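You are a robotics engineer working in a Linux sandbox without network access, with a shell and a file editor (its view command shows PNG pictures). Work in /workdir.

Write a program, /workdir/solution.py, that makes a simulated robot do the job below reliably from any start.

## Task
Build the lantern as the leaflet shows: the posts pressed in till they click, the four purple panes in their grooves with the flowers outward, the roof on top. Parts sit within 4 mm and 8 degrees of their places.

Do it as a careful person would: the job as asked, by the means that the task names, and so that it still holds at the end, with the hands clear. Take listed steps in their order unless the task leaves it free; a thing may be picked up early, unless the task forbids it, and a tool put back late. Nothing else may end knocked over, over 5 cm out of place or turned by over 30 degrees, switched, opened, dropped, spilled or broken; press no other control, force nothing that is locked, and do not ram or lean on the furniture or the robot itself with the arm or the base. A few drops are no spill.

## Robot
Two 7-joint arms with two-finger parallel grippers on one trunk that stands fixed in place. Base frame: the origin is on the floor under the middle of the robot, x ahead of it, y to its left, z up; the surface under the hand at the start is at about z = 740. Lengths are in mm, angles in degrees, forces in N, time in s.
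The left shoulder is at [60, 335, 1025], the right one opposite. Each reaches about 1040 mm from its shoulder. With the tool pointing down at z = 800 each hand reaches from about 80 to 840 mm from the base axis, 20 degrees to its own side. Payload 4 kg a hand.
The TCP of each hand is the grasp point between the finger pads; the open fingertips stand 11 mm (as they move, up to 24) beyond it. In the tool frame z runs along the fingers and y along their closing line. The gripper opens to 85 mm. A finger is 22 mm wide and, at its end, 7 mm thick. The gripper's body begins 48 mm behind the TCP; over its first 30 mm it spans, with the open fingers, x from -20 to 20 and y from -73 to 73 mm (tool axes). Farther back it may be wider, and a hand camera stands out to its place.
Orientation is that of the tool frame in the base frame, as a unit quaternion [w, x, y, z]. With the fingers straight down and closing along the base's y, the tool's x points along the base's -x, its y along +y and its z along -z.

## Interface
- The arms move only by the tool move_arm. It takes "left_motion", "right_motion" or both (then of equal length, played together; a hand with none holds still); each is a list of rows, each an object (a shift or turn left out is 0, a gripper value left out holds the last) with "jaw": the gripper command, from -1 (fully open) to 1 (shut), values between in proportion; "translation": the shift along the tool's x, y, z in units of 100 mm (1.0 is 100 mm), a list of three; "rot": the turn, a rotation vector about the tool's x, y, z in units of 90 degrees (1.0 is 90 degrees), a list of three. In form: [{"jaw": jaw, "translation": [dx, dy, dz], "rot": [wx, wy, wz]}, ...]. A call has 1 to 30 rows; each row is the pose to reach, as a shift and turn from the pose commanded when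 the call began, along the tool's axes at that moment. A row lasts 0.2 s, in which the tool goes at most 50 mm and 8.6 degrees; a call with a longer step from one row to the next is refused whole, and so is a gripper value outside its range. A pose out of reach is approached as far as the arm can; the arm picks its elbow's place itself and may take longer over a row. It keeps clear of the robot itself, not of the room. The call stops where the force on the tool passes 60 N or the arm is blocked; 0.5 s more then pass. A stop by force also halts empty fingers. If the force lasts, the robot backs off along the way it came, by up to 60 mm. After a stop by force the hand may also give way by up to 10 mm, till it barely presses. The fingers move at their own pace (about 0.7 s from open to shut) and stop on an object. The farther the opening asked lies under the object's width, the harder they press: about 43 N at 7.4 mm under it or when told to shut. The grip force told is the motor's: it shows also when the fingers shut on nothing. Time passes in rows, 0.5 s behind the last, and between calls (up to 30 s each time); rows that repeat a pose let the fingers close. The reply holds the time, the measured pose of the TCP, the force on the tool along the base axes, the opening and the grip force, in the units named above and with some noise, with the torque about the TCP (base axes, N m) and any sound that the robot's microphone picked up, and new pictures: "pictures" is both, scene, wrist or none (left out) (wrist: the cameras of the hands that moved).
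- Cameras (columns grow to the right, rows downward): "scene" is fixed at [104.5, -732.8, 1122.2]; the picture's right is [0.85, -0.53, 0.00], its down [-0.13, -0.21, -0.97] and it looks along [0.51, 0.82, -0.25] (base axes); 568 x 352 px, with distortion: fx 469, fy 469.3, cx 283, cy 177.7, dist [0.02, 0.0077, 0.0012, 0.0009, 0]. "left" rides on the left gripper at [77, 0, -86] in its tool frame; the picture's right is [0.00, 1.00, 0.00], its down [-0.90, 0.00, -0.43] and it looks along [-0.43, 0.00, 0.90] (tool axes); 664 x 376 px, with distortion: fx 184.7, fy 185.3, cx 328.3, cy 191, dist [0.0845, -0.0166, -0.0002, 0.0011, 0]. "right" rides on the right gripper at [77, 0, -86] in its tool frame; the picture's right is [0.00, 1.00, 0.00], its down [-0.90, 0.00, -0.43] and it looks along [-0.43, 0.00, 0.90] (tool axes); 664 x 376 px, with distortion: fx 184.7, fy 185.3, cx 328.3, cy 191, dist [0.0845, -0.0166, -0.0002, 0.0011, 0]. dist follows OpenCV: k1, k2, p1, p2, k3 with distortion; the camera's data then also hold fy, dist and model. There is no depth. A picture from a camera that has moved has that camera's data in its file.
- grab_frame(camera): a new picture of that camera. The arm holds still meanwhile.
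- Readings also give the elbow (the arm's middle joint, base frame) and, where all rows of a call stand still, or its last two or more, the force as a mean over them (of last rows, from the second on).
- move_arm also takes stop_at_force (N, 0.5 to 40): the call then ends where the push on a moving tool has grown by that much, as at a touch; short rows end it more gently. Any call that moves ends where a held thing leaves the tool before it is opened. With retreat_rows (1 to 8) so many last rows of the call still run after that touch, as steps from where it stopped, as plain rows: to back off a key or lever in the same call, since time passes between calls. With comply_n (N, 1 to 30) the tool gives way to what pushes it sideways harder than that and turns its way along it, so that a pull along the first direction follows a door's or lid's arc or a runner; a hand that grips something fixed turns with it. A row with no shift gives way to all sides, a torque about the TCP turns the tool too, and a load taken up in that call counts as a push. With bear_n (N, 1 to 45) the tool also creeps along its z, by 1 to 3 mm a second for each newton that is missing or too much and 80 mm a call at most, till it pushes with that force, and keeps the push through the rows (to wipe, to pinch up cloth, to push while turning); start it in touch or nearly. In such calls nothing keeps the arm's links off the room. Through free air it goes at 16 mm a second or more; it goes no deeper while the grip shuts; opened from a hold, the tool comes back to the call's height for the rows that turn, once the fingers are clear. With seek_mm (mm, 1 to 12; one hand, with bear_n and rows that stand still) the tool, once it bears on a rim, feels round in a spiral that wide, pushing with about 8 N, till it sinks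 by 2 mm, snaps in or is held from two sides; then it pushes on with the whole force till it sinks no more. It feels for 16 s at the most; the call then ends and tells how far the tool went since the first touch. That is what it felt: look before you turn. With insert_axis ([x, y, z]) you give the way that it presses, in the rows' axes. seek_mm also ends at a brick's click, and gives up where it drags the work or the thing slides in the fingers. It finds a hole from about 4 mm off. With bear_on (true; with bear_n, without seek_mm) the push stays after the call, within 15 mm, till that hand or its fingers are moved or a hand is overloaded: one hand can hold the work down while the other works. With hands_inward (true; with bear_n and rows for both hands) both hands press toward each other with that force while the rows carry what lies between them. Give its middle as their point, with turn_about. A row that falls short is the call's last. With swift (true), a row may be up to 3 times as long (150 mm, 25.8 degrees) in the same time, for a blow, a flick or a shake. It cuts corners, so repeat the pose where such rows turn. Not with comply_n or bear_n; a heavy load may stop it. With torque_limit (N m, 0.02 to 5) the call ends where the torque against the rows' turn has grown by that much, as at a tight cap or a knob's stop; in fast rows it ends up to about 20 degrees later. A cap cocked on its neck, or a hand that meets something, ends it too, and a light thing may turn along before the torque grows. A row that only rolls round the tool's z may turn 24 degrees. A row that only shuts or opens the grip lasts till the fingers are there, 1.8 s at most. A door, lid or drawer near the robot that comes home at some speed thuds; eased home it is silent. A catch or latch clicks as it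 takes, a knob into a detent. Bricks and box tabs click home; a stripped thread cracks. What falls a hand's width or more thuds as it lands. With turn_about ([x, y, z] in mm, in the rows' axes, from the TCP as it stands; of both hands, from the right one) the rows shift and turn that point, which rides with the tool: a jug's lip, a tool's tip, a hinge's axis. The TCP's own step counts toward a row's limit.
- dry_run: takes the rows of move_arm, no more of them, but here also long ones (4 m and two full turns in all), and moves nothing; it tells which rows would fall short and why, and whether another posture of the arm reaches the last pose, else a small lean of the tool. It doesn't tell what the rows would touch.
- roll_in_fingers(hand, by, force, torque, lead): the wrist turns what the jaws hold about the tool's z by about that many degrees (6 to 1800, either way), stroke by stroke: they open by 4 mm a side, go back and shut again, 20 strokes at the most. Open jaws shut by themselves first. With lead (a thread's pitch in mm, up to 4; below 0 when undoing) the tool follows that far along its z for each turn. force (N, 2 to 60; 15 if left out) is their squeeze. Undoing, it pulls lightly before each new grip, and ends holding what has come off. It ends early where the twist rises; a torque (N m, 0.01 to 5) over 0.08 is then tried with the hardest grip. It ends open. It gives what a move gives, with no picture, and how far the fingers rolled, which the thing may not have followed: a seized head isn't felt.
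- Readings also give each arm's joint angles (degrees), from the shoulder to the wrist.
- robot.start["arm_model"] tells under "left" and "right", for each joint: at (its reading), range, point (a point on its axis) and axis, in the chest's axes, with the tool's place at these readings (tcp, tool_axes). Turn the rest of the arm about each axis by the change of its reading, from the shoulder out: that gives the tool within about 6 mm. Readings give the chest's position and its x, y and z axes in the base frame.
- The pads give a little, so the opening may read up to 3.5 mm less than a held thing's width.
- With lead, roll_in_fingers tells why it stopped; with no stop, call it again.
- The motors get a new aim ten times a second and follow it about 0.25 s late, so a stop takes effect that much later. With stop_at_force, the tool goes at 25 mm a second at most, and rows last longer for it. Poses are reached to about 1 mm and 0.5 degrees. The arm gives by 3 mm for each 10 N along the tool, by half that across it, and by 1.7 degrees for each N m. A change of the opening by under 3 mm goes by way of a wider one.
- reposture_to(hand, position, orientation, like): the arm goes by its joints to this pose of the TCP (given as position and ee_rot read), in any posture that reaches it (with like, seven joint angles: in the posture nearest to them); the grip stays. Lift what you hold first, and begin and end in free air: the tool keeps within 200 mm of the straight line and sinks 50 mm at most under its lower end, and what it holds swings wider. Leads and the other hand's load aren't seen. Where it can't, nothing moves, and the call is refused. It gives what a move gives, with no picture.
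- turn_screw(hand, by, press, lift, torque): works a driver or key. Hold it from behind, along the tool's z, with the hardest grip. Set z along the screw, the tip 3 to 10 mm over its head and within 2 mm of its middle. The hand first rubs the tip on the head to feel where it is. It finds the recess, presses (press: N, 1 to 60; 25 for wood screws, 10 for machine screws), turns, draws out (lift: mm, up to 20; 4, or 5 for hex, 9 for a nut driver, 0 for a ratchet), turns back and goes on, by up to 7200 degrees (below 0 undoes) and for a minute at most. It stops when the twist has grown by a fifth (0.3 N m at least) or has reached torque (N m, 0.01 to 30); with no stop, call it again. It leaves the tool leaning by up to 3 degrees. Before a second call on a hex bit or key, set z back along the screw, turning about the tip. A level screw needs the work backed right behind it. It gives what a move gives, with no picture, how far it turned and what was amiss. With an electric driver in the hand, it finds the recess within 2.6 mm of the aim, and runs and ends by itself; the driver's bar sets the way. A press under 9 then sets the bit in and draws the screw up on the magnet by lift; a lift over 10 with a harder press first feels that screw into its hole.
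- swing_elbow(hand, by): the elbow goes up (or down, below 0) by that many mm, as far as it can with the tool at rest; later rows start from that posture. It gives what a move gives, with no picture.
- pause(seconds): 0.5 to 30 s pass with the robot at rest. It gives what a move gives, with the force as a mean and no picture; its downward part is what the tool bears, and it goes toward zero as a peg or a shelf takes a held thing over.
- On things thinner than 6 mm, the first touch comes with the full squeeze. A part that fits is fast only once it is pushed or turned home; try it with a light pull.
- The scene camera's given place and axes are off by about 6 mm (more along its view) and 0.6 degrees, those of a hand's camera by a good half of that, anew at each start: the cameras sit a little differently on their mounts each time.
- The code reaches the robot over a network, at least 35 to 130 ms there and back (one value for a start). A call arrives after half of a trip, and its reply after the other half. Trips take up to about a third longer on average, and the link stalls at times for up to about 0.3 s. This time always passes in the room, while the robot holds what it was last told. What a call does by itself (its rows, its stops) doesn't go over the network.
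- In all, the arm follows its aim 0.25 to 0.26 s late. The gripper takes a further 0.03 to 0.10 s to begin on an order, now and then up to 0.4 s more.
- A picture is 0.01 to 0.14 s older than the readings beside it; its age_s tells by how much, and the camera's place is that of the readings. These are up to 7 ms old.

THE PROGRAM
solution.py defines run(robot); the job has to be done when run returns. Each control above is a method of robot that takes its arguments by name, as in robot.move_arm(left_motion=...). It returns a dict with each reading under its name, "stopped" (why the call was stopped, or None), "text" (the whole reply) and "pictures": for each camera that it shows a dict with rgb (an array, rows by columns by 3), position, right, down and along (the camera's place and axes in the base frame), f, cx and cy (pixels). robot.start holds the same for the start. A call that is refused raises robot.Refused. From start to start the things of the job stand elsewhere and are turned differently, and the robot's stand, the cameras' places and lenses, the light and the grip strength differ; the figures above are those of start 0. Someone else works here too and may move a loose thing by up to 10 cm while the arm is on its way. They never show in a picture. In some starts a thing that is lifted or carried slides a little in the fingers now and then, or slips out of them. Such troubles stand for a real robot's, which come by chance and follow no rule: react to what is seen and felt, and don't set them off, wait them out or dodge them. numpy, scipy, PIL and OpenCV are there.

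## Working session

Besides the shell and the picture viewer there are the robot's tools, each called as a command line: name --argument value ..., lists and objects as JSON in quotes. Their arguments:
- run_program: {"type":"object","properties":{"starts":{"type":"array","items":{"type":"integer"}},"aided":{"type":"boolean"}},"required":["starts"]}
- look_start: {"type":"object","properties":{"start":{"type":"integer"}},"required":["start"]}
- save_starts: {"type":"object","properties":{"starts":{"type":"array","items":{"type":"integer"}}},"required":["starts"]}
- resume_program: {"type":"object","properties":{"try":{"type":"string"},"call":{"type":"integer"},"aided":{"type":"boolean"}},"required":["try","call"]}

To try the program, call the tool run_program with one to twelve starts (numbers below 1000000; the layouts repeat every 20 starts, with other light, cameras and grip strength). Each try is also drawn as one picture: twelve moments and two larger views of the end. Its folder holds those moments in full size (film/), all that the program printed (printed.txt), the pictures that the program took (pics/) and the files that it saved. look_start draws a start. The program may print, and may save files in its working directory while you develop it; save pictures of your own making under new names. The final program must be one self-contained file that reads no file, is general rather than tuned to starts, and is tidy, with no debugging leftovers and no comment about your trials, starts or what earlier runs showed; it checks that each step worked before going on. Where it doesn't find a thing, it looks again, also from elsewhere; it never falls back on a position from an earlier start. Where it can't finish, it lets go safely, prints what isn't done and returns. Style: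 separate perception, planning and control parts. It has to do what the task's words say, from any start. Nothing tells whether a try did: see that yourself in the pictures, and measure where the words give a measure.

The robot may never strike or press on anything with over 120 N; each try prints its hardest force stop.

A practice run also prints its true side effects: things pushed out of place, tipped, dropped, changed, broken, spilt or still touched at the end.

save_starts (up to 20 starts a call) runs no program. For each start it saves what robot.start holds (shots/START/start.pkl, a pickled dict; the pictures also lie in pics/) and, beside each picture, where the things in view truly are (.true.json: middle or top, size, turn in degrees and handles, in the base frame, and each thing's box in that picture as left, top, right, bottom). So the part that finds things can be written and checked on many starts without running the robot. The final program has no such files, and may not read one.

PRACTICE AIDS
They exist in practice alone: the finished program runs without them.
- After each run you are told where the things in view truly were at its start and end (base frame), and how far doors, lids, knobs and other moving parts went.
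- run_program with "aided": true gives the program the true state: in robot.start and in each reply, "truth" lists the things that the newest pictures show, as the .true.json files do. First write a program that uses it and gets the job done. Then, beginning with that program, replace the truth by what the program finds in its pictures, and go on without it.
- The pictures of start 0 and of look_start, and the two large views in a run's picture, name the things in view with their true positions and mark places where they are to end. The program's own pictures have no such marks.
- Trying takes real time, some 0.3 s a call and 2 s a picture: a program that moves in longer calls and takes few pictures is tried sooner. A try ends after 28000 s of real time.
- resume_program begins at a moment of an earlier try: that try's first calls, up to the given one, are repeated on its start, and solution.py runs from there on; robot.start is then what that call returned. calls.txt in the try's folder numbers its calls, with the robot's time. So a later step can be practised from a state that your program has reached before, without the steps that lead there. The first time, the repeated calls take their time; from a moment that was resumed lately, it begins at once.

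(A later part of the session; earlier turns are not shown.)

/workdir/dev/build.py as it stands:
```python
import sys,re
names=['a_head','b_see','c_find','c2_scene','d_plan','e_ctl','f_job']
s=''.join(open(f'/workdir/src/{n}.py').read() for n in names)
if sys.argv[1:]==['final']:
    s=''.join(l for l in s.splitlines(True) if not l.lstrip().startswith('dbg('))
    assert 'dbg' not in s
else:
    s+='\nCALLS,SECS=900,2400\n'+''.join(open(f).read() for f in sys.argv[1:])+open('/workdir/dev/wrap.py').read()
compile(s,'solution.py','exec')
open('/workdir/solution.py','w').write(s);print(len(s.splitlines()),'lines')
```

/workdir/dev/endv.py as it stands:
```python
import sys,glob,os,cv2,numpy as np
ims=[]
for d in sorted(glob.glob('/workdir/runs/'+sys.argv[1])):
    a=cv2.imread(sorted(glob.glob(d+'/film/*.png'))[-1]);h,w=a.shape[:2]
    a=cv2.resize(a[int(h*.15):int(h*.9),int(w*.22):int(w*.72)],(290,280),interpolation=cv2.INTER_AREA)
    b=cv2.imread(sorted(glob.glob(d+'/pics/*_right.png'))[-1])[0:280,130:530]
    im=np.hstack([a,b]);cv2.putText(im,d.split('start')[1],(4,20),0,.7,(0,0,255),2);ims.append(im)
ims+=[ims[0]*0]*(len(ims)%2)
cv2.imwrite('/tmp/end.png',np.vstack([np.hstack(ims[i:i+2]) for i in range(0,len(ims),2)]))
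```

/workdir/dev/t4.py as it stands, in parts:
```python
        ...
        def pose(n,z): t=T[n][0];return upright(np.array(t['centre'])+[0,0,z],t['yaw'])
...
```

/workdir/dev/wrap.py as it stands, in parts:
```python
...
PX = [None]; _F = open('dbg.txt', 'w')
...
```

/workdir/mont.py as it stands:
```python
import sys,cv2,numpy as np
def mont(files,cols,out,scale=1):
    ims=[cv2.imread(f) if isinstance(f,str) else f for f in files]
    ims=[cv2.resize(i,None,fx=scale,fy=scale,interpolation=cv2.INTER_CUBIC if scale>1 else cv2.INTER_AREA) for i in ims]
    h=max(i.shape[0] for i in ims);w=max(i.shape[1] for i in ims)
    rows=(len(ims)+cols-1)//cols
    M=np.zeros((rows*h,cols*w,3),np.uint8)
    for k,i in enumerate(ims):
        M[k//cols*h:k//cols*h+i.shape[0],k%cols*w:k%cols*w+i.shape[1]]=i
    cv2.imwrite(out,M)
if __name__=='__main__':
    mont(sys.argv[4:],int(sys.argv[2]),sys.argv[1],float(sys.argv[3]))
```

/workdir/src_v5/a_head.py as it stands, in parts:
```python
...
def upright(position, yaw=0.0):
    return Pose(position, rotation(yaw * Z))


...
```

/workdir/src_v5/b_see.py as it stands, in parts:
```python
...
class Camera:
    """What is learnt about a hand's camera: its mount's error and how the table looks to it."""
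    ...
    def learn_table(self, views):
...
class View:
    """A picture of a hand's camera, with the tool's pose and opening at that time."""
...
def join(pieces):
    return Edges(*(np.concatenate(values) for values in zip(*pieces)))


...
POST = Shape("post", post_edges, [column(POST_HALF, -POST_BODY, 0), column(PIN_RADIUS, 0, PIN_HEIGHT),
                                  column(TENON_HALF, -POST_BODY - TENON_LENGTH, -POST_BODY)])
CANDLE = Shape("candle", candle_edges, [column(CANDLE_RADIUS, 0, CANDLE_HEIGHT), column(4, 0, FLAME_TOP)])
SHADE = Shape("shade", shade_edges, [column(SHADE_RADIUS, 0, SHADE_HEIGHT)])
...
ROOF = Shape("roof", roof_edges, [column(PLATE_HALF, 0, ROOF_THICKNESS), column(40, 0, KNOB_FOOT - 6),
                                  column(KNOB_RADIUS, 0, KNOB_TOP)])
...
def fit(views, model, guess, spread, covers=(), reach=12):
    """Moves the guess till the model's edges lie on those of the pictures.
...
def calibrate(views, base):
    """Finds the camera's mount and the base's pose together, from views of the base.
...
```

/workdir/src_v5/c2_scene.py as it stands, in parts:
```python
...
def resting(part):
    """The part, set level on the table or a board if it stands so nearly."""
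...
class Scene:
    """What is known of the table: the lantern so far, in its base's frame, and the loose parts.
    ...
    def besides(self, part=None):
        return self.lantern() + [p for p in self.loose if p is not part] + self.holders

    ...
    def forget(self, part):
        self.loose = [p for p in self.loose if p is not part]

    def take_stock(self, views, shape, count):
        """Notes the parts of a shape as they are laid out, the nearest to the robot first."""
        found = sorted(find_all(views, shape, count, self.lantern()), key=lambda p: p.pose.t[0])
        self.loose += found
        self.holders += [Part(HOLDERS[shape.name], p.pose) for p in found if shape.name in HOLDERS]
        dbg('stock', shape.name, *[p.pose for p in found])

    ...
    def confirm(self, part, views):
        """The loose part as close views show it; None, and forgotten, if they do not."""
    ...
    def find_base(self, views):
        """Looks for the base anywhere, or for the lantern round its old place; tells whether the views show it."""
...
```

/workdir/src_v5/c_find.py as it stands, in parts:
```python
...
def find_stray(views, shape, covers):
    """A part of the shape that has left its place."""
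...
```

run_program --starts '[163,164,165,166,167,168,169,170,171,172]'

```text
start 163: the program ran to its end; ended at 547 s after 205 calls; force stops 0; side effects: none; picture: runs/038_start163/film.png
truly, at the start (base frame, mm): lantern base middle [581.0, 117.0, 751.0], turned 48.0 degrees; battery candle middle [488.0, 280.0, 760.0], turned 29.0 degrees; amber shade middle [526.0, 673.0, 770.0], turned -167.0 degrees; purple pane middle [507.0, -129.0, 812.0], turned -100.0 degrees; purple pane middle [571.0, -171.0, 812.0], turned -100.0 degrees; purple pane middle [645.0, -154.0, 812.0], turned -100.0 degrees; purple pane middle [709.0, -197.0, 812.0], turned -100.0 degrees; lantern roof middle [734.0, 497.0, 771.0], turned 152.0 degrees; grooved post middle [470.0, 440.0, 821.0], turned -90.0 degrees; grooved post middle [470.0, 365.0, 821.0], turned -90.0 degrees; grooved post middle [545.0, 440.0, 821.0], turned -90.0 degrees; grooved post middle [545.0, 365.0, 821.0], turned -90.0 degrees; post board middle [590.0, 460.0, 750.0], turned -90.0 degrees; pane board middle [612.0, -202.0, 754.0], turned -100.0 degrees
truly, at the end (base frame, mm): lantern base middle [513.0, 73.0, 751.0], turned 49.0 degrees; purple pane middle [561.0, 30.0, 818.0], turned 49.0 degrees; purple pane middle [556.0, 122.0, 818.0], turned 139.0 degrees; purple pane middle [470.0, 26.0, 818.0], turned -41.0 degrees; purple pane middle [464.0, 117.0, 818.0], turned -131.0 degrees; lantern roof middle [514.0, 73.0, 905.0], turned 139.0 degrees; grooved post middle [520.0, -18.0, 818.0], turned -131.0 degrees; grooved post middle [604.0, 80.0, 818.0], turned -131.0 degrees; grooved post middle [506.0, 164.0, 818.0], turned -131.0 degrees; grooved post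 middle [422.0, 67.0, 818.0], turned -130.0 degrees; post board middle [590.0, 460.0, 750.0], turned -90.0 degrees
The lantern is built.

start 164: the program ran to its end; ended at 492 s after 185 calls; force stops 0; side effects: none; picture: runs/038_start164/film.png
truly, at the start (base frame, mm): lantern base middle [515.0, -31.0, 751.0], turned -101.0 degrees; battery candle middle [545.0, 453.0, 760.0], turned 22.0 degrees; amber shade middle [625.0, 123.0, 778.0], turned 49.0 degrees; purple pane middle [496.0, -255.0, 812.0], turned -105.0 degrees; purple pane middle [556.0, -302.0, 812.0], turned -105.0 degrees; purple pane middle [632.0, -290.0, 812.0], turned -105.0 degrees; purple pane middle [692.0, -337.0, 812.0], turned -105.0 degrees; lantern roof middle [707.0, 312.0, 771.0], turned 179.0 degrees; grooved post middle [467.0, 228.0, 821.0], turned -93.0 degrees; grooved post middle [463.0, 153.0, 821.0], turned -93.0 degrees; grooved post middle [541.0, 224.0, 821.0], turned -93.0 degrees; grooved post middle [537.0, 149.0, 821.0], turned -93.0 degrees; post board middle [588.0, 241.0, 750.0], turned -93.0 degrees; pane board middle [595.0, -335.0, 754.0], turned -105.0 degrees
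truly, at the end (base frame, mm): lantern base middle [515.0, -31.0, 751.0], turned -101.0 degrees; purple pane middle [578.0, -44.0, 818.0], turned 79.0 degrees; purple pane middle [528.0, 32.0, 818.0], turned 169.0 degrees; purple pane middle [502.0, -94.0, 818.0], turned -11.0 degrees; lantern roof middle [515.0, -32.0, 905.0], turned 169.0 degrees; grooved post middle [567.0, -107.0, 818.0], turned -101.0 degrees; grooved post middle [440.0, -83.0, 818.0], turned -100.0 degrees; pane board middle [594.0, -335.0, 754.0], turned -104.0 degrees
The lantern is built.

start 165: the program ran to its end; ended at 500 s after 189 calls; force stops 0; side effects: none; picture: runs/038_start165/film.png
truly, at the start (base frame, mm): lantern base middle [518.0, -72.0, 751.0], turned 25.0 degrees; battery candle middle [681.0, 411.0, 768.0], turned -70.0 degrees; amber shade middle [448.0, 367.0, 778.0], turned 136.0 degrees; purple pane middle [486.0, -325.0, 812.0], turned -85.0 degrees; purple pane middle [558.0, -348.0, 812.0], turned -85.0 degrees; purple pane middle [625.0, -312.0, 812.0], turned -85.0 degrees; purple pane middle [698.0, -336.0, 812.0], turned -85.0 degrees; lantern roof middle [665.0, 290.0, 771.0], turned -90.0 degrees; grooved post middle [470.0, 290.0, 821.0], turned -90.0 degrees; grooved post middle [470.0, 215.0, 821.0], turned -90.0 degrees; grooved post middle [545.0, 290.0, 821.0], turned -90.0 degrees; grooved post middle [545.0, 215.0, 821.0], turned -90.0 degrees; post board middle [590.0, 310.0, 750.0], turned -90.0 degrees; pane board middle [606.0, -367.0, 754.0], turned -85.0 degrees; lantern leaflet middle [921.0, 13.0, 873.0], turned -95.0 degrees
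truly, at the end (base frame, mm): lantern base middle [519.0, -73.0, 751.0], turned 25.0 degrees; purple pane middle [577.0, -46.0, 818.0], turned 115.0 degrees; purple pane middle [545.0, -132.0, 818.0], turned 25.0 degrees; purple pane middle [492.0, -14.0, 818.0], turned -155.0 degrees; purple pane middle [460.0, -99.0, 818.0], turned -65.0 degrees; lantern roof middle [518.0, -74.0, 905.0], turned -155.0 degrees; grooved post middle [488.0, -159.0, 818.0], turned -156.0 degrees; grooved post middle [604.0, -104.0, 818.0], turned -155.0 degrees; grooved post middle [433.0, -42.0, 818.0], turned -155.0 degrees; pane board middle [606.0, -367.0, 754.0], turned -85.0 degrees
The lantern is built.

start 166: the program ran to its end; ended at 539 s after 208 calls; force stops 0; side effects: none; picture: runs/038_start166/film.png
truly, at the start (base frame, mm): lantern base middle [425.0, 7.0, 751.0], turned -145.0 degrees; battery candle middle [462.0, 487.0, 768.0], turned -98.0 degrees; amber shade middle [372.0, 555.0, 770.0], turned -67.0 degrees; purple pane middle [352.0, -231.0, 812.0], turned -91.0 degrees; purple pane middle [422.0, -262.0, 812.0], turned -91.0 degrees; purple pane middle [492.0, -234.0, 812.0], turned -91.0 degrees; purple pane middle [562.0, -265.0, 812.0], turned -91.0 degrees; lantern roof middle [525.0, 239.0, 771.0], turned -66.0 degrees; grooved post middle [314.0, 339.0, 821.0], turned -90.0 degrees; grooved post middle [314.0, 264.0, 821.0], turned -90.0 degrees; grooved post middle [389.0, 338.0, 821.0], turned -90.0 degrees; grooved post middle [389.0, 263.0, 821.0], turned -90.0 degrees; pane board middle [467.0, -286.0, 754.0], turned -91.0 degrees; lantern leaflet middle [796.0, 48.0, 873.0], turned -96.0 degrees; post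 board middle [434.0, 358.0, 750.0], turned -90.0 degrees
truly, at the end (base frame, mm): lantern base middle [425.0, 6.0, 751.0], turned -144.0 degrees; purple pane middle [478.0, 43.0, 818.0], turned 125.0 degrees; purple pane middle [462.0, -47.0, 818.0], turned 36.0 degrees; purple pane middle [389.0, 59.0, 818.0], turned -144.0 degrees; purple pane middle [372.0, -31.0, 818.0], turned -54.0 degrees; lantern roof middle [425.0, 5.0, 905.0], turned -144.0 degrees; grooved post middle [410.0, -84.0, 818.0], turned 126.0 degrees; grooved post middle [515.0, -9.0, 818.0], turned -145.0 degrees; grooved post middle [335.0, 21.0, 818.0], turned -144.0 degrees; grooved post middle [440.0, 96.0, 818.0], turned -145.0 degrees; post board middle [434.0, 358.0, 750.0], turned -90.0 degrees; pane board middle [467.0, -286.0, 754.0], turned -91.0 degrees
Trouble with a post: the post left the fingers.
The lantern is built.

start 167: the program ran to its end; ended at 497 s after 200 calls; force stops 0; side effects: none; picture: runs/038_start167/film.png
truly, at the start (base frame, mm): lantern base middle [471.0, 69.0, 751.0], turned 162.0 degrees; battery candle middle [479.0, 530.0, 760.0], turned -148.0 degrees; amber shade middle [533.0, 213.0, 775.0], turned -161.0 degrees; purple pane middle [414.0, -180.0, 812.0], turned -89.0 degrees; purple pane middle [484.0, -208.0, 812.0], turned -89.0 degrees; purple pane middle [554.0, -177.0, 812.0], turned -89.0 degrees; purple pane middle [624.0, -205.0, 812.0], turned -89.0 degrees; lantern roof middle [630.0, 411.0, 771.0], turned 69.0 degrees; grooved post middle [370.0, 340.0, 821.0], turned -90.0 degrees; grooved post middle [370.0, 265.0, 821.0], turned -90.0 degrees; grooved post middle [445.0, 340.0, 821.0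], turned -90.0 degrees; grooved post middle [445.0, 265.0, 821.0], turned -90.0 degrees; post board middle [490.0, 360.0, 750.0], turned -90.0 degrees; pane board middle [530.0, -230.0, 754.0], turned -89.0 degrees; lantern leaflet middle [811.0, -8.0, 873.0], turned -89.0 degrees
truly, at the end (base frame, mm): lantern base middle [469.0, 66.0, 751.0], turned 162.0 degrees; amber shade middle [469.0, 67.0, 788.0], turned 106.0 degrees; purple pane middle [489.0, 127.0, 818.0], turned 162.0 degrees; purple pane middle [448.0, 5.0, 818.0], turned -18.0 degrees; lantern roof middle [468.0, 65.0, 905.0], turned 72.0 degrees; grooved post middle [550.0, 108.0, 818.0], turned -108.0 degrees; grooved post middle [511.0, -15.0, 818.0], turned -108.0 degrees; grooved post middle [427.0, 147.0, 818.0], turned -107.0 degrees; grooved post middle [388.0, 24.0, 818.0], turned -107.0 degrees; post board middle [490.0, 360.0, 750.0], turned -90.0 degrees
The lantern is built.

start 168: the program ran to its end; ended at 518 s after 189 calls; force stops 0; side effects: none; picture: runs/038_start168/film.png
truly, at the start (base frame, mm): lantern base middle [615.0, 2.0, 751.0], turned -76.0 degrees; battery candle middle [387.0, 140.0, 760.0], turned -135.0 degrees; amber shade middle [563.0, 175.0, 770.0], turned 16.0 degrees; purple pane middle [449.0, -218.0, 812.0], turned -85.0 degrees; purple pane middle [521.0, -241.0, 812.0], turned -85.0 degrees; purple pane middle [588.0, -205.0, 812.0], turned -85.0 degrees; purple pane middle [661.0, -229.0, 812.0], turned -85.0 degrees; lantern roof middle [682.0, 375.0, 771.0], turned 77.0 degrees; grooved post middle [458.0, 354.0, 821.0], turned -89.0 degrees; grooved post middle [459.0, 279.0, 821.0], turned -89.0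 degrees; grooved post middle [533.0, 355.0, 821.0], turned -89.0 degrees; grooved post middle [534.0, 280.0, 821.0], turned -89.0 degrees; pane board middle [568.0, -260.0, 754.0], turned -85.0 degrees; post board middle [578.0, 376.0, 750.0], turned -89.0 degrees
truly, at the end (base frame, mm): lantern base middle [556.0, -1.0, 751.0], turned -75.0 degrees; purple pane middle [619.0, 14.0, 818.0], turned 105.0 degrees; purple pane middle [571.0, -63.0, 818.0], turned 15.0 degrees; purple pane middle [541.0, 62.0, 818.0], turned -165.0 degrees; purple pane middle [494.0, -16.0, 818.0], turned -76.0 degrees; lantern roof middle [556.0, -1.0, 905.0], turned 15.0 degrees; grooved post middle [635.0, -47.0, 818.0], turned -165.0 degrees; grooved post middle [510.0, -80.0, 818.0], turned -166.0 degrees; grooved post middle [478.0, 45.0, 818.0], turned -165.0 degrees; post board middle [578.0, 376.0, 750.0], turned -89.0 degrees
The lantern is built.

start 169: the program ran to its end; ended at 484 s after 185 calls; force stops 0; side effects: none; picture: runs/038_start169/film.png
truly, at the start (base frame, mm): lantern base middle [431.0, 86.0, 751.0], turned 123.0 degrees; battery candle middle [327.0, 570.0, 760.0], turned -106.0 degrees; amber shade middle [261.0, 114.0, 770.0], turned -107.0 degrees; purple pane middle [337.0, -160.0, 812.0], turned -83.0 degrees; purple pane middle [410.0, -181.0, 812.0], turned -83.0 degrees; purple pane middle [476.0, -143.0, 812.0], turned -83.0 degrees; purple pane middle [549.0, -164.0, 812.0], turned -83.0 degrees; lantern roof middle [609.0, 372.0, 770.0], turned -172.0 degrees; grooved post middle [320.0, 340.0, 821.0], turned -90.0 degrees; grooved post middle [320.0, 265.0, 821.0], turned -90.0 degrees; grooved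 post middle [395.0, 340.0, 821.0], turned -90.0 degrees; grooved post middle [395.0, 265.0, 821.0], turned -90.0 degrees; pane board middle [458.0, -198.0, 754.0], turned -83.0 degrees; post board middle [440.0, 360.0, 750.0], turned -90.0 degrees; lantern leaflet middle [766.0, 28.0, 873.0], turned -93.0 degrees
truly, at the end (base frame, mm): lantern base middle [431.0, 86.0, 751.0], turned 123.0 degrees; lantern roof middle [431.0, 86.0, 905.0], turned 123.0 degrees; grooved post middle [412.0, -3.0, 818.0], turned -147.0 degrees; grooved post middle [450.0, 175.0, 818.0], turned -147.0 degrees; grooved post middle [342.0, 105.0, 818.0], turned -147.0 degrees; post board middle [440.0, 360.0, 750.0], turned -90.0 degrees
The lantern is built.

start 170: the program ran to its end; ended at 497 s after 184 calls; force stops 0; side effects: none; picture: runs/038_start170/film.png
truly, at the start (base frame, mm): lantern base middle [635.0, 72.0, 751.0], turned -148.0 degrees; battery candle middle [457.0, 496.0, 768.0], turned -90.0 degrees; amber shade middle [602.0, 242.0, 778.0], turned 114.0 degrees; purple pane middle [505.0, -273.0, 812.0], turned -93.0 degrees; purple pane middle [573.0, -306.0, 812.0], turned -93.0 degrees; purple pane middle [644.0, -280.0, 812.0], turned -93.0 degrees; purple pane middle [713.0, -313.0, 812.0], turned -93.0 degrees; lantern roof middle [719.0, 418.0, 771.0], turned 53.0 degrees; grooved post middle [463.0, 376.0, 821.0], turned -101.0 degrees; grooved post middle [449.0, 302.0, 821.0], turned -101.0 degrees; grooved post middle [537.0, 361.0, 821.0], turned -101.0 degrees; grooved post middle [522.0, 288.0, 821.0], turned -101.0 degrees; pane board middle [617.0, -331.0, 754.0], turned -93.0 degrees; post board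 middle [585.0, 372.0, 750.0], turned -101.0 degrees
truly, at the end (base frame, mm): lantern base middle [531.0, 33.0, 751.0], turned -150.0 degrees; purple pane middle [563.0, -23.0, 818.0], turned 30.0 degrees; purple pane middle [476.0, 2.0, 818.0], turned -60.0 degrees; lantern roof middle [532.0, 33.0, 905.0], turned 31.0 degrees; grooved post middle [509.0, -55.0, 818.0], turned -149.0 degrees; grooved post middle [620.0, 10.0, 818.0], turned -150.0 degrees; grooved post middle [443.0, 56.0, 818.0], turned -149.0 degrees; post board middle [585.0, 372.0, 750.0], turned -101.0 degrees
The lantern is built.

start 171: the program ran to its end; ended at 508 s after 196 calls; force stops 0; side effects: none; picture: runs/038_start171/film.png
truly, at the start (base frame, mm): lantern base middle [559.0, 46.0, 751.0], turned -148.0 degrees; battery candle middle [558.0, 535.0, 768.0], turned -133.0 degrees; amber shade middle [463.0, 222.0, 770.0], turned -22.0 degrees; purple pane middle [495.0, -200.0, 812.0], turned -98.0 degrees; purple pane middle [560.0, -240.0, 812.0], turned -98.0 degrees; purple pane middle [634.0, -220.0, 812.0], turned -98.0 degrees; purple pane middle [699.0, -259.0, 812.0], turned -98.0 degrees; lantern roof middle [681.0, 346.0, 771.0], turned -53.0 degrees; grooved post middle [470.0, 390.0, 821.0], turned -90.0 degrees; grooved post middle [470.0, 315.0, 821.0], turned -90.0 degrees; grooved post middle [545.0, 390.0, 821.0], turned -90.0 degrees; grooved post middle [545.0, 315.0, 821.0], turned -90.0 degrees; pane board middle [602.0, -268.0, 754.0], turned -98.0 degrees; post board middle [590.0, 410.0, 750.0], turned -90.0 degrees
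truly, at the end (base frame, mm): lantern base middle [531.0, 44.0, 751.0], turned -148.0 degrees; purple pane middle [586.0, 77.0, 818.0], turned 122.0 degrees; purple pane middle [565.0, -11.0, 818.0], turned 33.0 degrees; purple pane middle [497.0, 99.0, 818.0], turned -148.0 degrees; purple pane middle [476.0, 10.0, 818.0], turned -58.0 degrees; lantern roof middle [532.0, 44.0, 905.0], turned -147.0 degrees; grooved post middle [511.0, -45.0, 818.0], turned -148.0 degrees; grooved post middle [620.0, 23.0, 818.0], turned -148.0 degrees; grooved post middle [442.0, 64.0, 818.0], turned -148.0 degrees; post board middle [590.0, 410.0, 750.0], turned -90.0 degrees
The lantern is built.

start 172: the program ran to its end; ended at 522 s after 173 calls; force stops 0; side effects: none; picture: runs/038_start172/film.png
truly, at the start (base frame, mm): lantern base middle [426.0, -14.0, 751.0], turned -144.0 degrees; battery candle middle [267.0, 529.0, 760.0], turned 47.0 degrees; amber shade middle [243.0, 40.0, 770.0], turned -53.0 degrees; purple pane middle [285.0, -250.0, 812.0], turned -90.0 degrees; purple pane middle [355.0, -280.0, 812.0], turned -90.0 degrees; purple pane middle [425.0, -250.0, 812.0], turned -90.0 degrees; purple pane middle [495.0, -281.0, 812.0], turned -90.0 degrees; lantern roof middle [513.0, 345.0, 771.0], turned 41.0 degrees; grooved post middle [270.0, 290.0, 821.0], turned -90.0 degrees; grooved post middle [270.0, 215.0, 821.0], turned -90.0 degrees; grooved post middle [345.0, 290.0, 821.0], turned -90.0 degrees; grooved post middle [345.0, 215.0, 821.0], turned -90.0 degrees; pane board middle [401.0, -303.0, 754.0], turned -90.0 degrees; lantern leaflet middle [696.0, -134.0, 873.0], turned -83.0 degrees; post board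 middle [390.0, 310.0, 750.0], turned -90.0 degrees
truly, at the end (base frame, mm): lantern base middle [427.0, -18.0, 751.0], turned -144.0 degrees; battery candle middle [294.0, 482.0, 760.0], turned 47.0 degrees; amber shade middle [243.0, 40.0, 770.0], turned -53.0 degrees; purple pane middle [285.0, -250.0, 812.0], turned -90.0 degrees; purple pane middle [355.0, -280.0, 812.0], turned -90.0 degrees; purple pane middle [425.0, -250.0, 812.0], turned -90.0 degrees; purple pane middle [495.0, -281.0, 812.0], turned -90.0 degrees; lantern roof middle [513.0, 345.0, 771.0], turned 41.0 degrees; grooved post middle [517.0, -32.0, 818.0], turned -144.0 degrees; grooved post middle [413.0, -108.0, 818.0], turned -144.0 degrees; grooved post middle [441.0, 73.0, 818.0], turned -144.0 degrees; grooved post middle [337.0, -3.0, 818.0], turned -144.0 degrees; post board middle [390.0, 310.0, 750.0], turned -90.0 degrees; pane board middle [401.0, -303.0, 754.0], turned -90.0 degrees
Trouble with a candle: the candle is not where it was.
Trouble with a candle: the candle is not where it was.
Trouble with a candle: the candle is not where it was.
Trouble with a candle: the candle is not where it was.
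Trouble with a candle: the candle is not where it was.
Trouble with a candle: the candle is not where it was.
Trouble with a candle: the candle is not where it was.
Trouble with a candle: the candle is not where it was.
Stopped: the candle is not where it was.
Not done; not yet in the lantern: candle, shade, pane, pane, pane, pane, roof.
```

```bash
cd /workdir/dev; python3 endv.py '038_*'; cmp ../solution.py final_v5.py && echo same
```

```text
same
```

View /tmp/end.png

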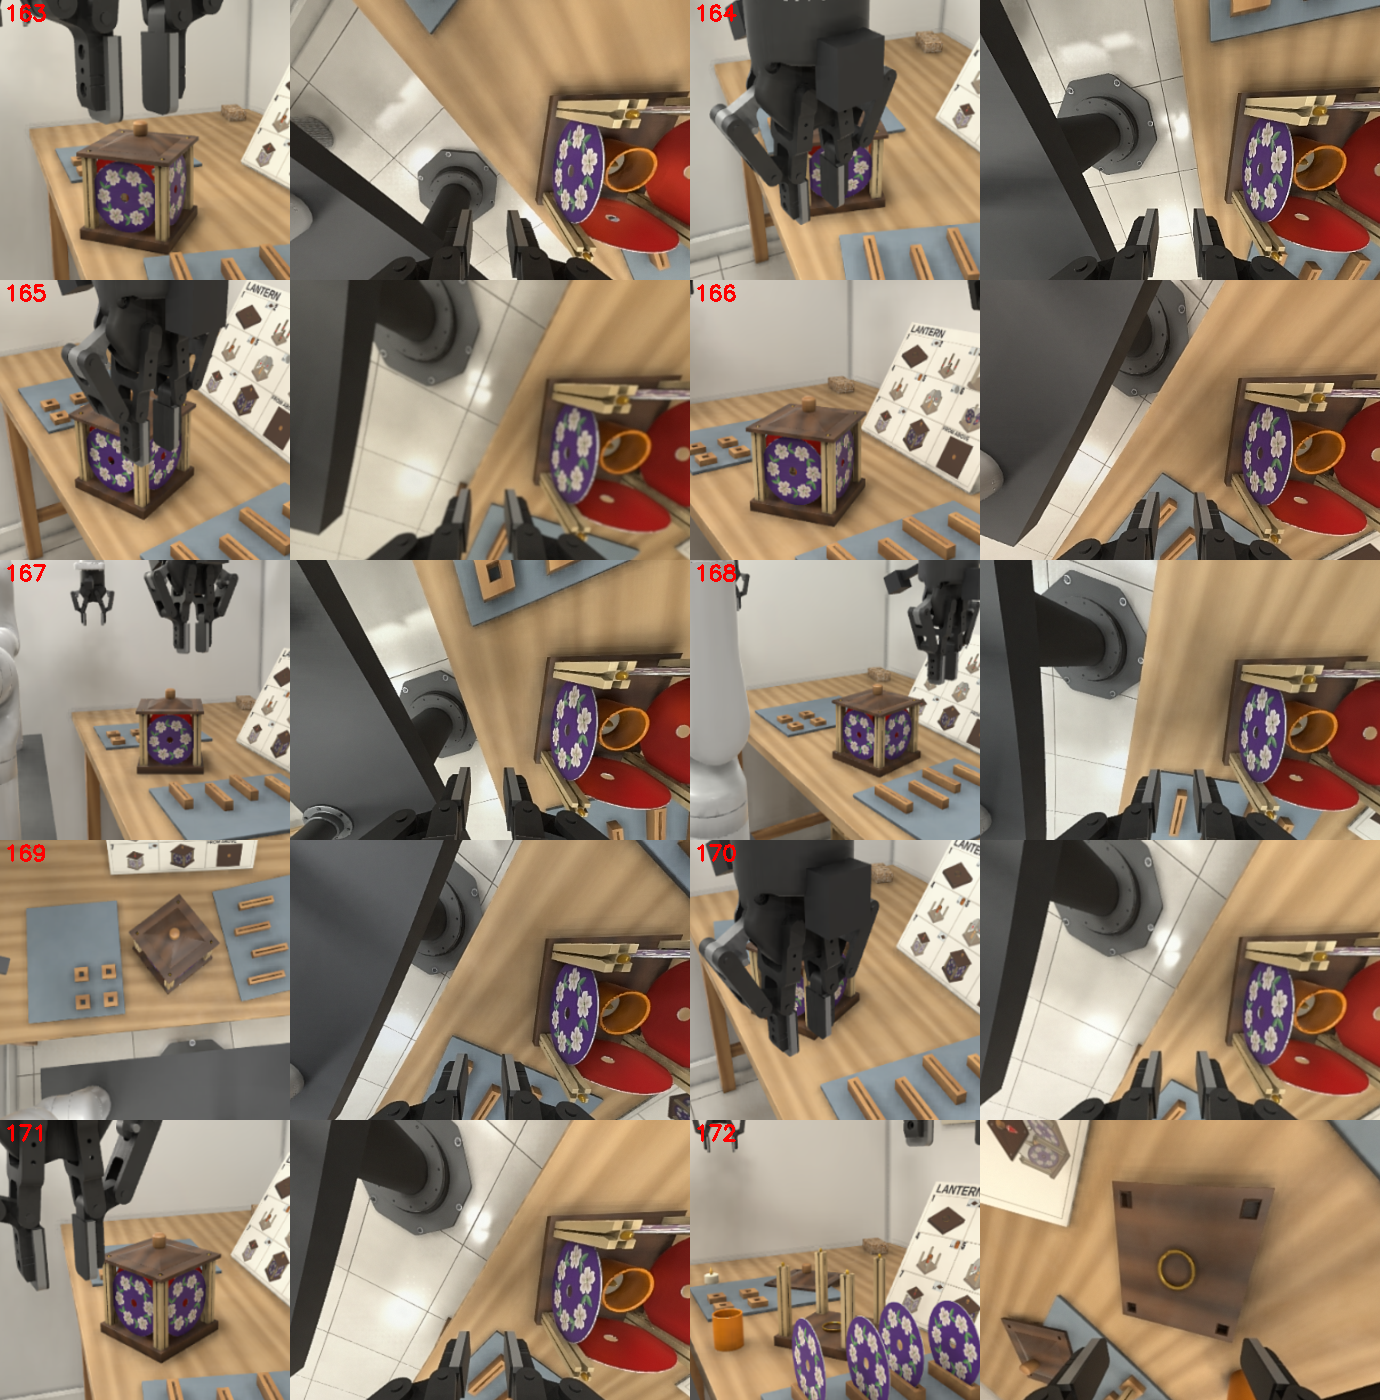

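```bash
cd /workdir/dev; cmp ../solution.py final_v5.py && echo same; ls ../runs/038_start172/pics | grep png | tail -48 | tr '\n' ' '; python3 - <<'E'
import glob,sys,cv2
sys.path.insert(0,'/workdir')
from mont import mont
fs=sorted(glob.glob('/workdir/runs/038_start172/pics/*_left.png'))[-12:]
ims=[]
for f in fs:
    im=cv2.imread(f)[...,::-1].copy();cv2.putText(im,f[-12:-4],(4,16),0,.55,(0,0,255),2);ims.append(im)
mont(ims,3,'/tmp/a.png',.8)
E
```

```text
same
084_left.png 085_left.png 087_left.png 093_left.png 096_left.png 102_left.png 103_left.png 105_left.png 111_left.png 114_left.png 122_left.png 123_left.png 125_left.png 128_left.png 129_left.png 130_left.png 135_left.png 137_left.png 140_left.png 141_left.png 142_left.png 147_left.png 149_left.png 151_left.png 153_left.png 154_left.png 159_left.png 161_left.png 163_left.png 165_left.png 166_left.png 170_left.png 173_left.png 175_left.png 176_left.png 177_left.png 183_left.png 185_left.png 189_left.png 190_left.png 191_left.png 197_left.png 199_left.png 203_left.png 204_left.png 205_left.png 209_left.png 212_left.png 
```

View /tmp/a.png

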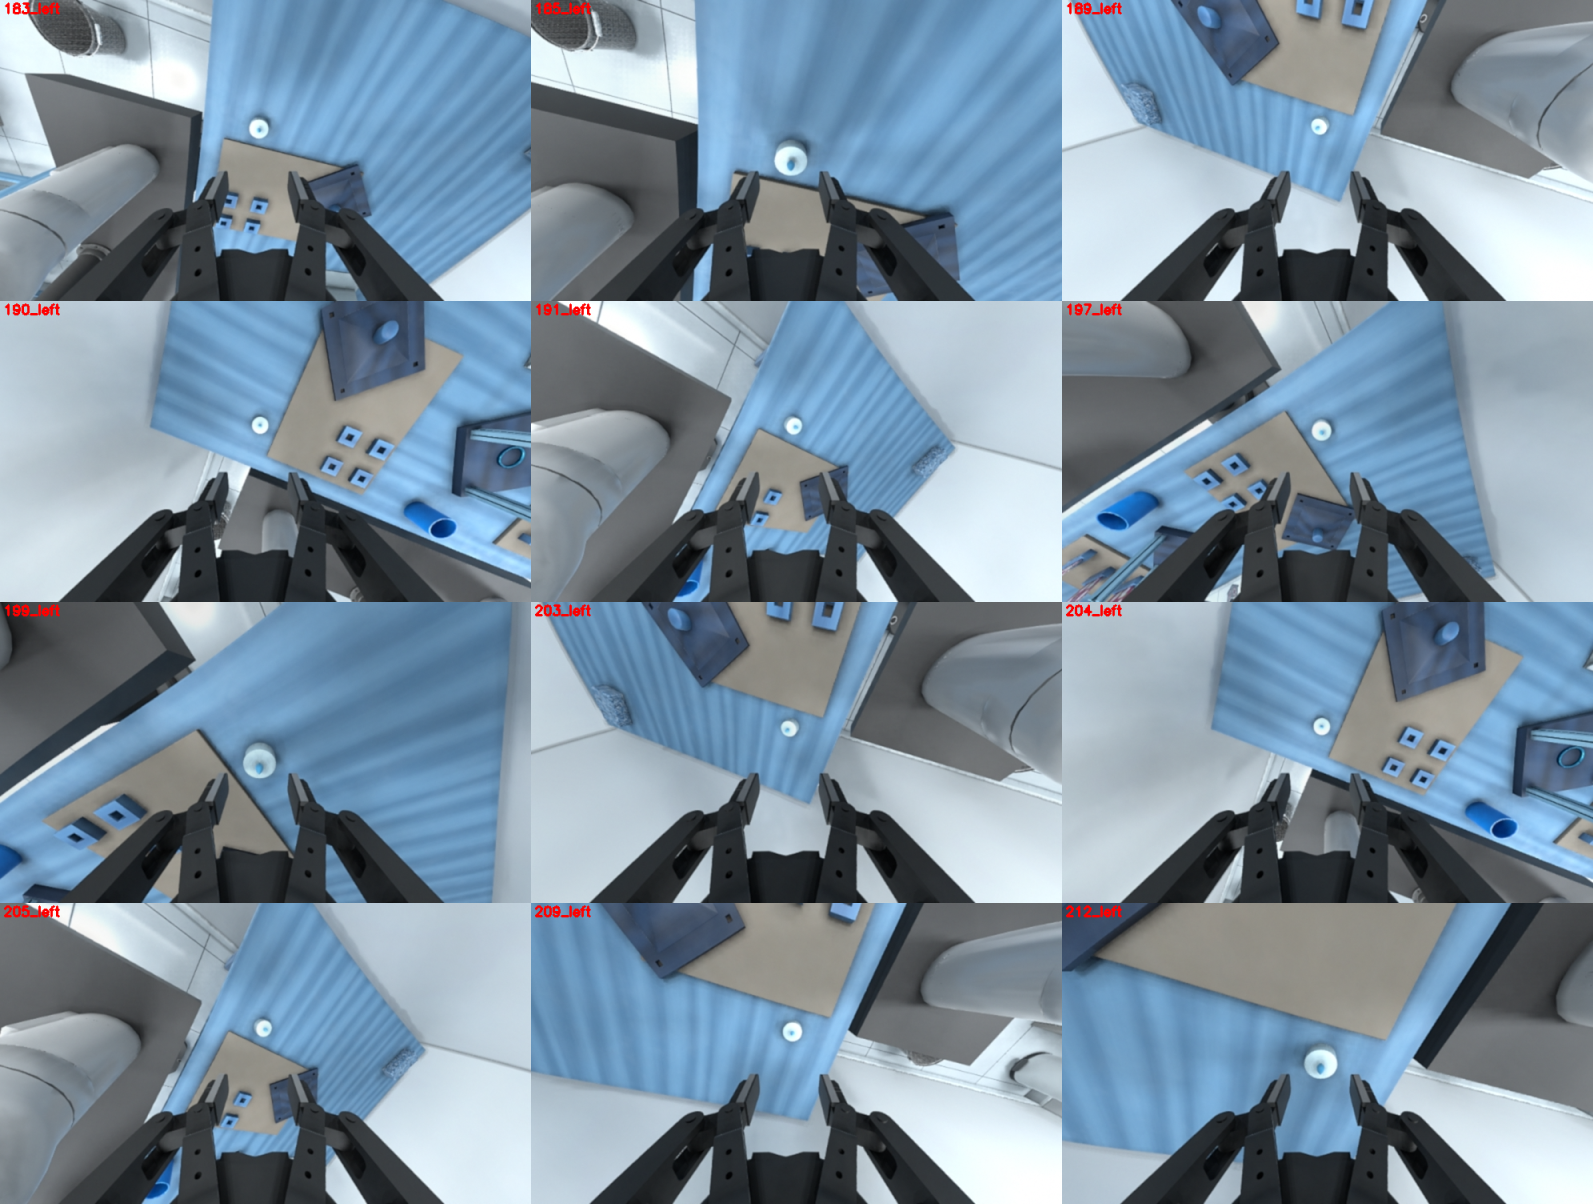

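```bash
cd /workdir/dev; grep -n "^class View" -A22 ../src/b_see.py | cut -c1-150; grep -n "^def candle_edges" -A16 ../src/b_see.py; grep -n "SEARCHES = " -A8 ../src/c_find.py; cat ../runs/038_start172/pics/212_left.json | tr -d ' \n' | cut -c1-700; echo; cat > w2.py <<'E'
import json,glob,cv2,numpy as np
src=''.join(open(f'/workdir/src/{n}.py').read() for n in ['a_head','b_see','c_find','c2_scene'])
def dbg(*a): print('   ',*[('(%s y%.1f t%.1f)'%(np.round(x.t,1),x.yaw,x.tilt) if isinstance(x,Pose) else round(float(x),2) if isinstance(x,(float,np.floating)) else x) for x in a])
exec(src)
R='/workdir/runs/038_start172/pics/'
cam=Camera()
def V(i,op=55):
    f=R+'%03d_left'%i;p=json.load(open(f+'.json'));p['rgb']=cv2.imread(f+'.png')[...,::-1].copy()
    r,d,a=[np.array(p[k]) for k in('right','down','along')]
    x=-.9*d-.43*a;z=-.43*d+.9*a
    return View(p,np.array(p['position'])-77*x+86*z,op,cam)
ids=sorted(int(f[-12:-9]) for f in glob.glob(R+'*_left.png'))[1:]
sv=[V(i,85) for i in ids[:5]];cam.learn_table(sv)
b,s=calibrate(sv+[V(i,85) for i in ids[5:8]],upright([426,-14,758],-144));dbg('cal',b,np.round(cam.error,3),np.round(s,2))
for sw,cl in (((175,176,177),(183,185)),((189,190,191),(197,199)),((203,204,205),(209,212))):
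    sc=Scene();sc.base=upright([427,-18,758],-144);views=[V(i) for i in sw]
    part=find_stray(views,CANDLE,sc.besides());dbg('stray',part and part.pose)
    if part is None: continue
    part=resting(part);sc.loose=[part];sc.search_views=views;vs=[]
    for i in cl:
        vs.append(V(i));part=sc.confirm(part,vs)
        if part is None: break
    v=V(cl[-1]);f=fit([v],CANDLE.edges,upright([294,482,740],0),(3,3,.5,.01,.01,.01));dbg('  truth-start fit, last view only',f.pose,f.support)
E
timeout 100 python3 w2.py
```

```text
54:class View:
55-    """A picture of a hand's camera, with the tool's pose and opening at that time."""
56-
57-    def __init__(self, picture, tcp, opening, camera):
58-        self.rgb = np.asarray(picture["rgb"], np.float32)
59-        self.focal = np.array([picture["f"], picture.get("fy", picture["f"])])
60-        self.centre = np.array([picture["cx"], picture["cy"]])
61-        self.distortion = np.asarray(picture.get("dist", np.zeros(5)), float)
62-        axes = np.column_stack([picture[k] for k in ("right", "down", "along")])
63-        self.tool = Pose(tcp, Rotation.from_matrix(axes).as_matrix() @ CAMERA_AXES.T)
64-        self.fingers = Part(Shape("fingers", None, finger_boxes(opening)), self.tool)
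65-        self.camera = camera
66-
67-    def eye(self, error=None):
68-        error = self.camera.error if error is None else error
69-        return self.tool @ Pose(CAMERA_PLACE, CAMERA_AXES).nudged(error)
70-
71-    def project(self, points, error=None):
72-        q = self.eye(error).inverse()(points)
73-        x, y = (np.clip(q[..., k] / np.maximum(q[..., 2], 1.0), -1.9, 1.9) for k in (0, 1))
74-        k1, k2, p1, p2, k3 = self.distortion
75-        r2 = x * x + y * y
76-        gain = 1 + r2 * (k1 + r2 * (k2 + r2 * k3))
237:def candle_edges(eye):
238-    pieces = cylinder_outline(eye, CANDLE_RADIUS, CANDLE_FOOT, CANDLE_HEIGHT, WHITE, 2.0)
239-    pieces.append(circle(CANDLE_RADIUS, CANDLE_HEIGHT, ANY_STEP, 2.0, lambda radial: radial @ eye > CANDLE_RADIUS))
240-    pieces.append(ellipsoid_outline(eye, (FLAME_TOP - FLAME_HALF_HEIGHT) * Z,
241-                                    np.array([FLAME_RADIUS, FLAME_RADIUS, FLAME_HALF_HEIGHT]), AMBER))
242-    return join(pieces)
243-
244-
245-def shade_edges(eye):
246-    """From afar the rim is one bright line; held in the fingers, it shows its two edges."""
247-    if eye[2] < SHADE_HEIGHT + 40:
248-        return join(cylinder_outline(eye, SHADE_RADIUS, 0, SHADE_HEIGHT, AMBER))
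249-    pieces = cylinder_outline(eye, SHADE_RADIUS, 0, SHADE_HEIGHT, AMBER, ends=(-1,))
250-    if np.linalg.norm(eye - SHADE_HEIGHT * Z) > 130:
251-        return join(pieces + [circle(SHADE_RIM, SHADE_HEIGHT, BRIGHT_LINE), circle(SHADE_BORE, SHADE_HEIGHT, DARK)])
252-    near = direction(heading(eye))
253-    return join(pieces + [circle(SHADE_RADIUS + .4, SHADE_HEIGHT, ANY_STEP, 2.0, lambda radial: radial @ near < 0),
83:SEARCHES = {
84-    BASE.name: Search(plate_template(16) + [(.3, "brass wood white", 22, round_patch(18, 24)),
85-                                            (-.8, "wood amber", *KNOB_PATCH)],
86-                      range(0, 90, 5), BASE_HEIGHT, .58, .35, (6, 6, .1, .01, .01, 4)),
87-    "lantern": Search(plate_template(16), range(-45, 45, 5), BASE_HEIGHT, .3, .55, (6, 6, .1, .01, .01, 4)),
88-    ROOF.name: Search(plate_template(13) + [(.3, "wood amber", *KNOB_PATCH), (-.3, "brown", *KNOB_PATCH)],
89-                      range(0, 90, 5), 6, .65, .6, (6, 6, 3, 2, 2, 4)),
90-    POST.name: Search([(.15, "wood", h, round_patch(0, 6)) for h in (18, 60, 100, 135)]
91-                      + [(.6, "brass", POST_TOP_IN_HOLDER + 4, round_patch(0, CELL + .1)),
{"position":[314.0,408.8,898.8],"right":[-0.9649,-0.2626,-0.0019],"down":[-0.2376,0.8699,0.4321],"along":[-0.1118,0.4174,-0.9019],"f":184.7,"cx":328.3,"cy":191.0,"fy":185.3,"dist":[0.0845,-0.0166,-0.0002,0.0011,0],"model":"radial","age_s":0.095}

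    cal ([426.3 -12.9 758. ] y-144.3 t0.0) [ 2.057  1.107 -7.327  0.193  0.635  0.3  ] [0.85 0.   0.   0.47 0.71 0.78 0.82 0.71]
    stray ([294.7 482.9 738.9] y-0.0 t1.8)
      confirm candle ([294.5 482.3 739.2] y-0.0 t1.0) 0.86 0.82
      confirm candle ([294.  481.7 740.2] y-0.0 t1.6) 0.95 0.77
      truth-start fit, last view only ([293.5 481.6 739.9] y0.0 t0.0) 0.98
    stray ([294.6 483.  738.9] y-0.0 t2.1)
      confirm candle ([294.8 482.3 739.2] y-0.0 t1.9) 0.91 0.84
      confirm candle ([294.6 481.8 740.3] y-0.0 t1.8) 0.97 0.83
      truth-start fit, last view only ([294.3 481.3 739.8] y0.0 t0.0) 0.98
    stray ([294.8 483.  738.4] y-0.0 t1.3)
      confirm candle ([294.5 483.5 738.5] y-0.0 t2.0) 0.86 0.74
      confirm candle ([294.2 484.1 739.5] y0.0 t3.3) 0.83 0.78
      truth-start fit, last view only ([294.9 483.3 740. ] y-0.0 t0.0) 0.89
```

```bash
cd /workdir/dev; cat > w3.py <<'E'
s=open('w2.py').read();exec(s[:s.index("sv=[V(i,85)")].replace("'c2_scene']","'c2_scene','d_plan']"))
print(ids[:14])
sc=Scene();sv=[V(i,85.2) for i in ids[:5]];cam.learn_table(sv);sc.find_base(sv)
b,s=calibrate(sv+[V(i,85.2) for i in ids[5:8]],sc.base);dbg('cal',b,np.round(cam.error,3),np.round(s,2))
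sc.base=upright([*b.t[:2],758],b.yaw)
for sh,n in ((POST,4),(CANDLE,1),(SHADE,1),(ROOF,1)): sc.take_stock(sv,sh,n)
sc.loose=[p for p in sc.loose if p.shape not in(POST,CANDLE)]
for op in (55,60):
  for sw,cl in (((175,176,177),(183,185)),((189,190,191),(197,199)),((203,204,205),(209,212))):
    views=[V(i,op) for i in sw]
    part=find_stray(views,CANDLE,sc.besides());dbg('stray',part and part.pose)
    if part is None: continue
    part=resting(part);sc.loose.insert(0,part);sc.search_views=views;vs=[]
    for i in cl:
        vs.append(V(i,op));part=sc.confirm(part,vs)
        if part is None: break
    sc.forget(part)
print([ (i,np.round(V(i).tool.t),round(V(i).tool.tilt)) for i in ids if i>=111])
E
timeout 100 python3 w3.py; tail -32 ../runs/038_start172/calls.txt | tr '\n' ';'
```

```text
[5, 6, 8, 9, 10, 12, 13, 15, 33, 36, 42, 46, 53, 54]
    base ([433.8  -6.8 758. ] y35.9 t0.0)
    cal ([426.3 -12.9 758. ] y35.7 t0.0) [ 2.019  1.116 -7.309  0.195  0.643  0.297] [0.85 0.   0.   0.47 0.71 0.78 0.82 0.7 ]
    stock post ([270.8 293.2 884.7] y2.5 t0.0) ([271.2 218.  884.7] y-0.7 t0.0) ([344.6 216.5 884.8] y7.8 t0.0) ([345.  292.3 884.8] y4.7 t0.0)
    stock candle ([270.  528.4 742.7] y-0.0 t1.9)
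    stock shade ([243.7  42.  744.9] y-0.0 t0.4)
    stock roof ([513.3 344.  747.2] y40.5 t1.0)
    stray ([294.7 482.9 738.9] y-0.0 t1.8)
      confirm candle ([294.5 482.3 739.2] y-0.0 t1.1) 0.86 0.82
      confirm candle ([294.  481.7 740.2] y-0.0 t1.6) 0.94 0.77
    stray ([294.6 483.  738.9] y-0.0 t2.0)
      confirm candle ([294.8 482.3 739.2] y-0.0 t1.8) 0.91 0.84
      confirm candle ([294.6 481.8 740.3] y-0.0 t1.8) 0.97 0.83
    stray ([294.8 483.  738.4] y-0.0 t1.3)
      confirm candle ([294.5 483.5 738.5] y-0.0 t2.0) 0.85 0.74
      confirm candle ([294.2 484.1 739.5] y0.0 t3.3) 0.83 0.78
    stray ([294.7 482.9 738.9] y-0.0 t1.8)
      confirm candle ([294.5 482.3 739.2] y-0.0 t1.1) 0.86 0.82
      confirm candle ([294.  481.7 740.2] y-0.0 t1.6) 0.94 0.77
    stray ([294.6 483.  738.9] y-0.0 t2.0)
      confirm candle ([294.8 482.3 739.2] y-0.0 t1.8) 0.91 0.84
      confirm candle ([294.6 481.8 740.3] y-0.0 t1.8) 0.97 0.83
    stray ([294.8 483.  738.4] y-0.0 t1.3)
      confirm candle ([294.5 483.5 738.5] y-0.0 t2.0) 0.85 0.74
      confirm candle ([294.2 484.1 739.5] y0.0 t3.3) 0.83 0.78
[(111, array([ 338.,   -2., 1043.]), 180), (114, array([336.,  -2., 892.]), 180), (122, array([338.,  -0., 942.]), 180), (123, array([272., 524., 944.]), 174), (125, array([276., 521., 815.]), 169), (128, array([207., 465., 979.]), 160), (129, array([240., 506., 991.]), 170), (130, array([197., 477., 979.]), 160), (135, array([293., 483., 942.]), 180), (137, array([295., 482., 814.]), 180), (140, array([222., 432., 979.]), 160), (141, array([265., 461., 989.]), 170), (142, array([217., 443., 979.]), 160), (147, array([293., 482., 943.]), 180), (149, array([294., 484., 813.]), 180), (151, array([222., 428., 977.]), 160), (153, array([264., 463., 991.]), 170), (154, array([216.,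 444., 979.]), 160), (159, array([295., 482., 942.]), 180), (161, array([294., 484., 814.]), 180), (163, array([224., 430., 977.]), 160), (165, array([264., 462., 990.]), 170), (166, array([216., 444., 980.]), 160), (170, array([296., 483., 942.]), 180), (173, array([293., 483., 814.]), 180), (175, array([223., 427., 976.]), 160), (176, array([265., 462., 991.]), 170), (177, array([217., 444., 978.]), 160), (183, array([296., 483., 943.]), 180), (185, array([293., 481., 813.]), 180), (189, array([222., 429., 977.]), 160), (190, array([265., 461., 991.]), 170), (191, array([217., 443., 978.]), 160), (197, array([293., 483., 941.]), 180), (199, array([294., 482., 813.]), 180), (203, array([223., 429., 977.]), 160), (204, array([265., 462., 991.]), 170), (205, array([216., 443., 979.]), 160), (209, array([296., 484., 943.]), 180), (212, array([294., 483., 813.]), 180)]
142 404.6 s move_arm;143 412.2 s move_arm;144 414.0 s move_arm;145 415.9 s reposture_to;146 422.1 s move_arm;147 423.3 s move_arm;148 424.6 s move_arm;149 430.8 s move_arm;150 432.4 s move_arm;151 438.6 s move_arm;152 439.8 s move_arm;153 443.6 s move_arm;154 447.6 s move_arm;155 454.9 s move_arm;156 456.7 s move_arm;157 460.3 s reposture_to;158 466.5 s move_arm;159 468.9 s move_arm;160 470.3 s move_arm;161 476.5 s move_arm;162 478.2 s move_arm;163 484.4 s move_arm;164 486.8 s move_arm;165 490.6 s move_arm;166 494.4 s move_arm;167 501.9 s move_arm;168 503.7 s move_arm;169 509.3 s reposture_to;170 511.1 s move_arm;171 512.3 s move_arm;172 518.5 s move_arm;173 521.5 s move_arm;
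```

```bash
cd /workdir/dev; cat > inj3.py <<'E'

CALLS,SECS=100,270
_conf=Scene.confirm
def _cf(self,part,views):
    if part.shape is CANDLE:
        dbg('STATE',*[x for c in self.besides(part) for x in (c.shape.name,c.pose)],views[-1].camera.error)
        import pickle;pickle.dump([(c.shape.name,c.pose.t,c.pose.R) for c in [part]+self.besides(part)],open('st%d.pkl'%PX[0].n,'wb'))
    return _conf(self,part,views)
Scene.confirm=_cf
E
sed -n '88,104p' ../runs/038_start172/calls.txt | tr '\n' ';'; sed -i 's/CALLS,SECS=100,270/CALLS,SECS=108,300/' inj3.py; python3 build.py inj3.py; echo "    raise RuntimeError('diagnostic build, cut short on purpose')" >> ../solution.py
```

```text
88 229.0 s move_arm;89 230.3 s move_arm;90 231.3 s move_arm;91 232.3 s move_arm;92 237.0 s move_arm;93 238.6 s move_arm;94 240.2 s move_arm;95 241.4 s move_arm;96 245.8 s move_arm;97 247.3 s move_arm;98 253.5 s move_arm;99 255.0 s move_arm;100 257.4 s move_arm;101 261.2 s move_arm;102 265.1 s move_arm;103 272.6 s move_arm;104 274.6 s move_arm;2093 lines
```

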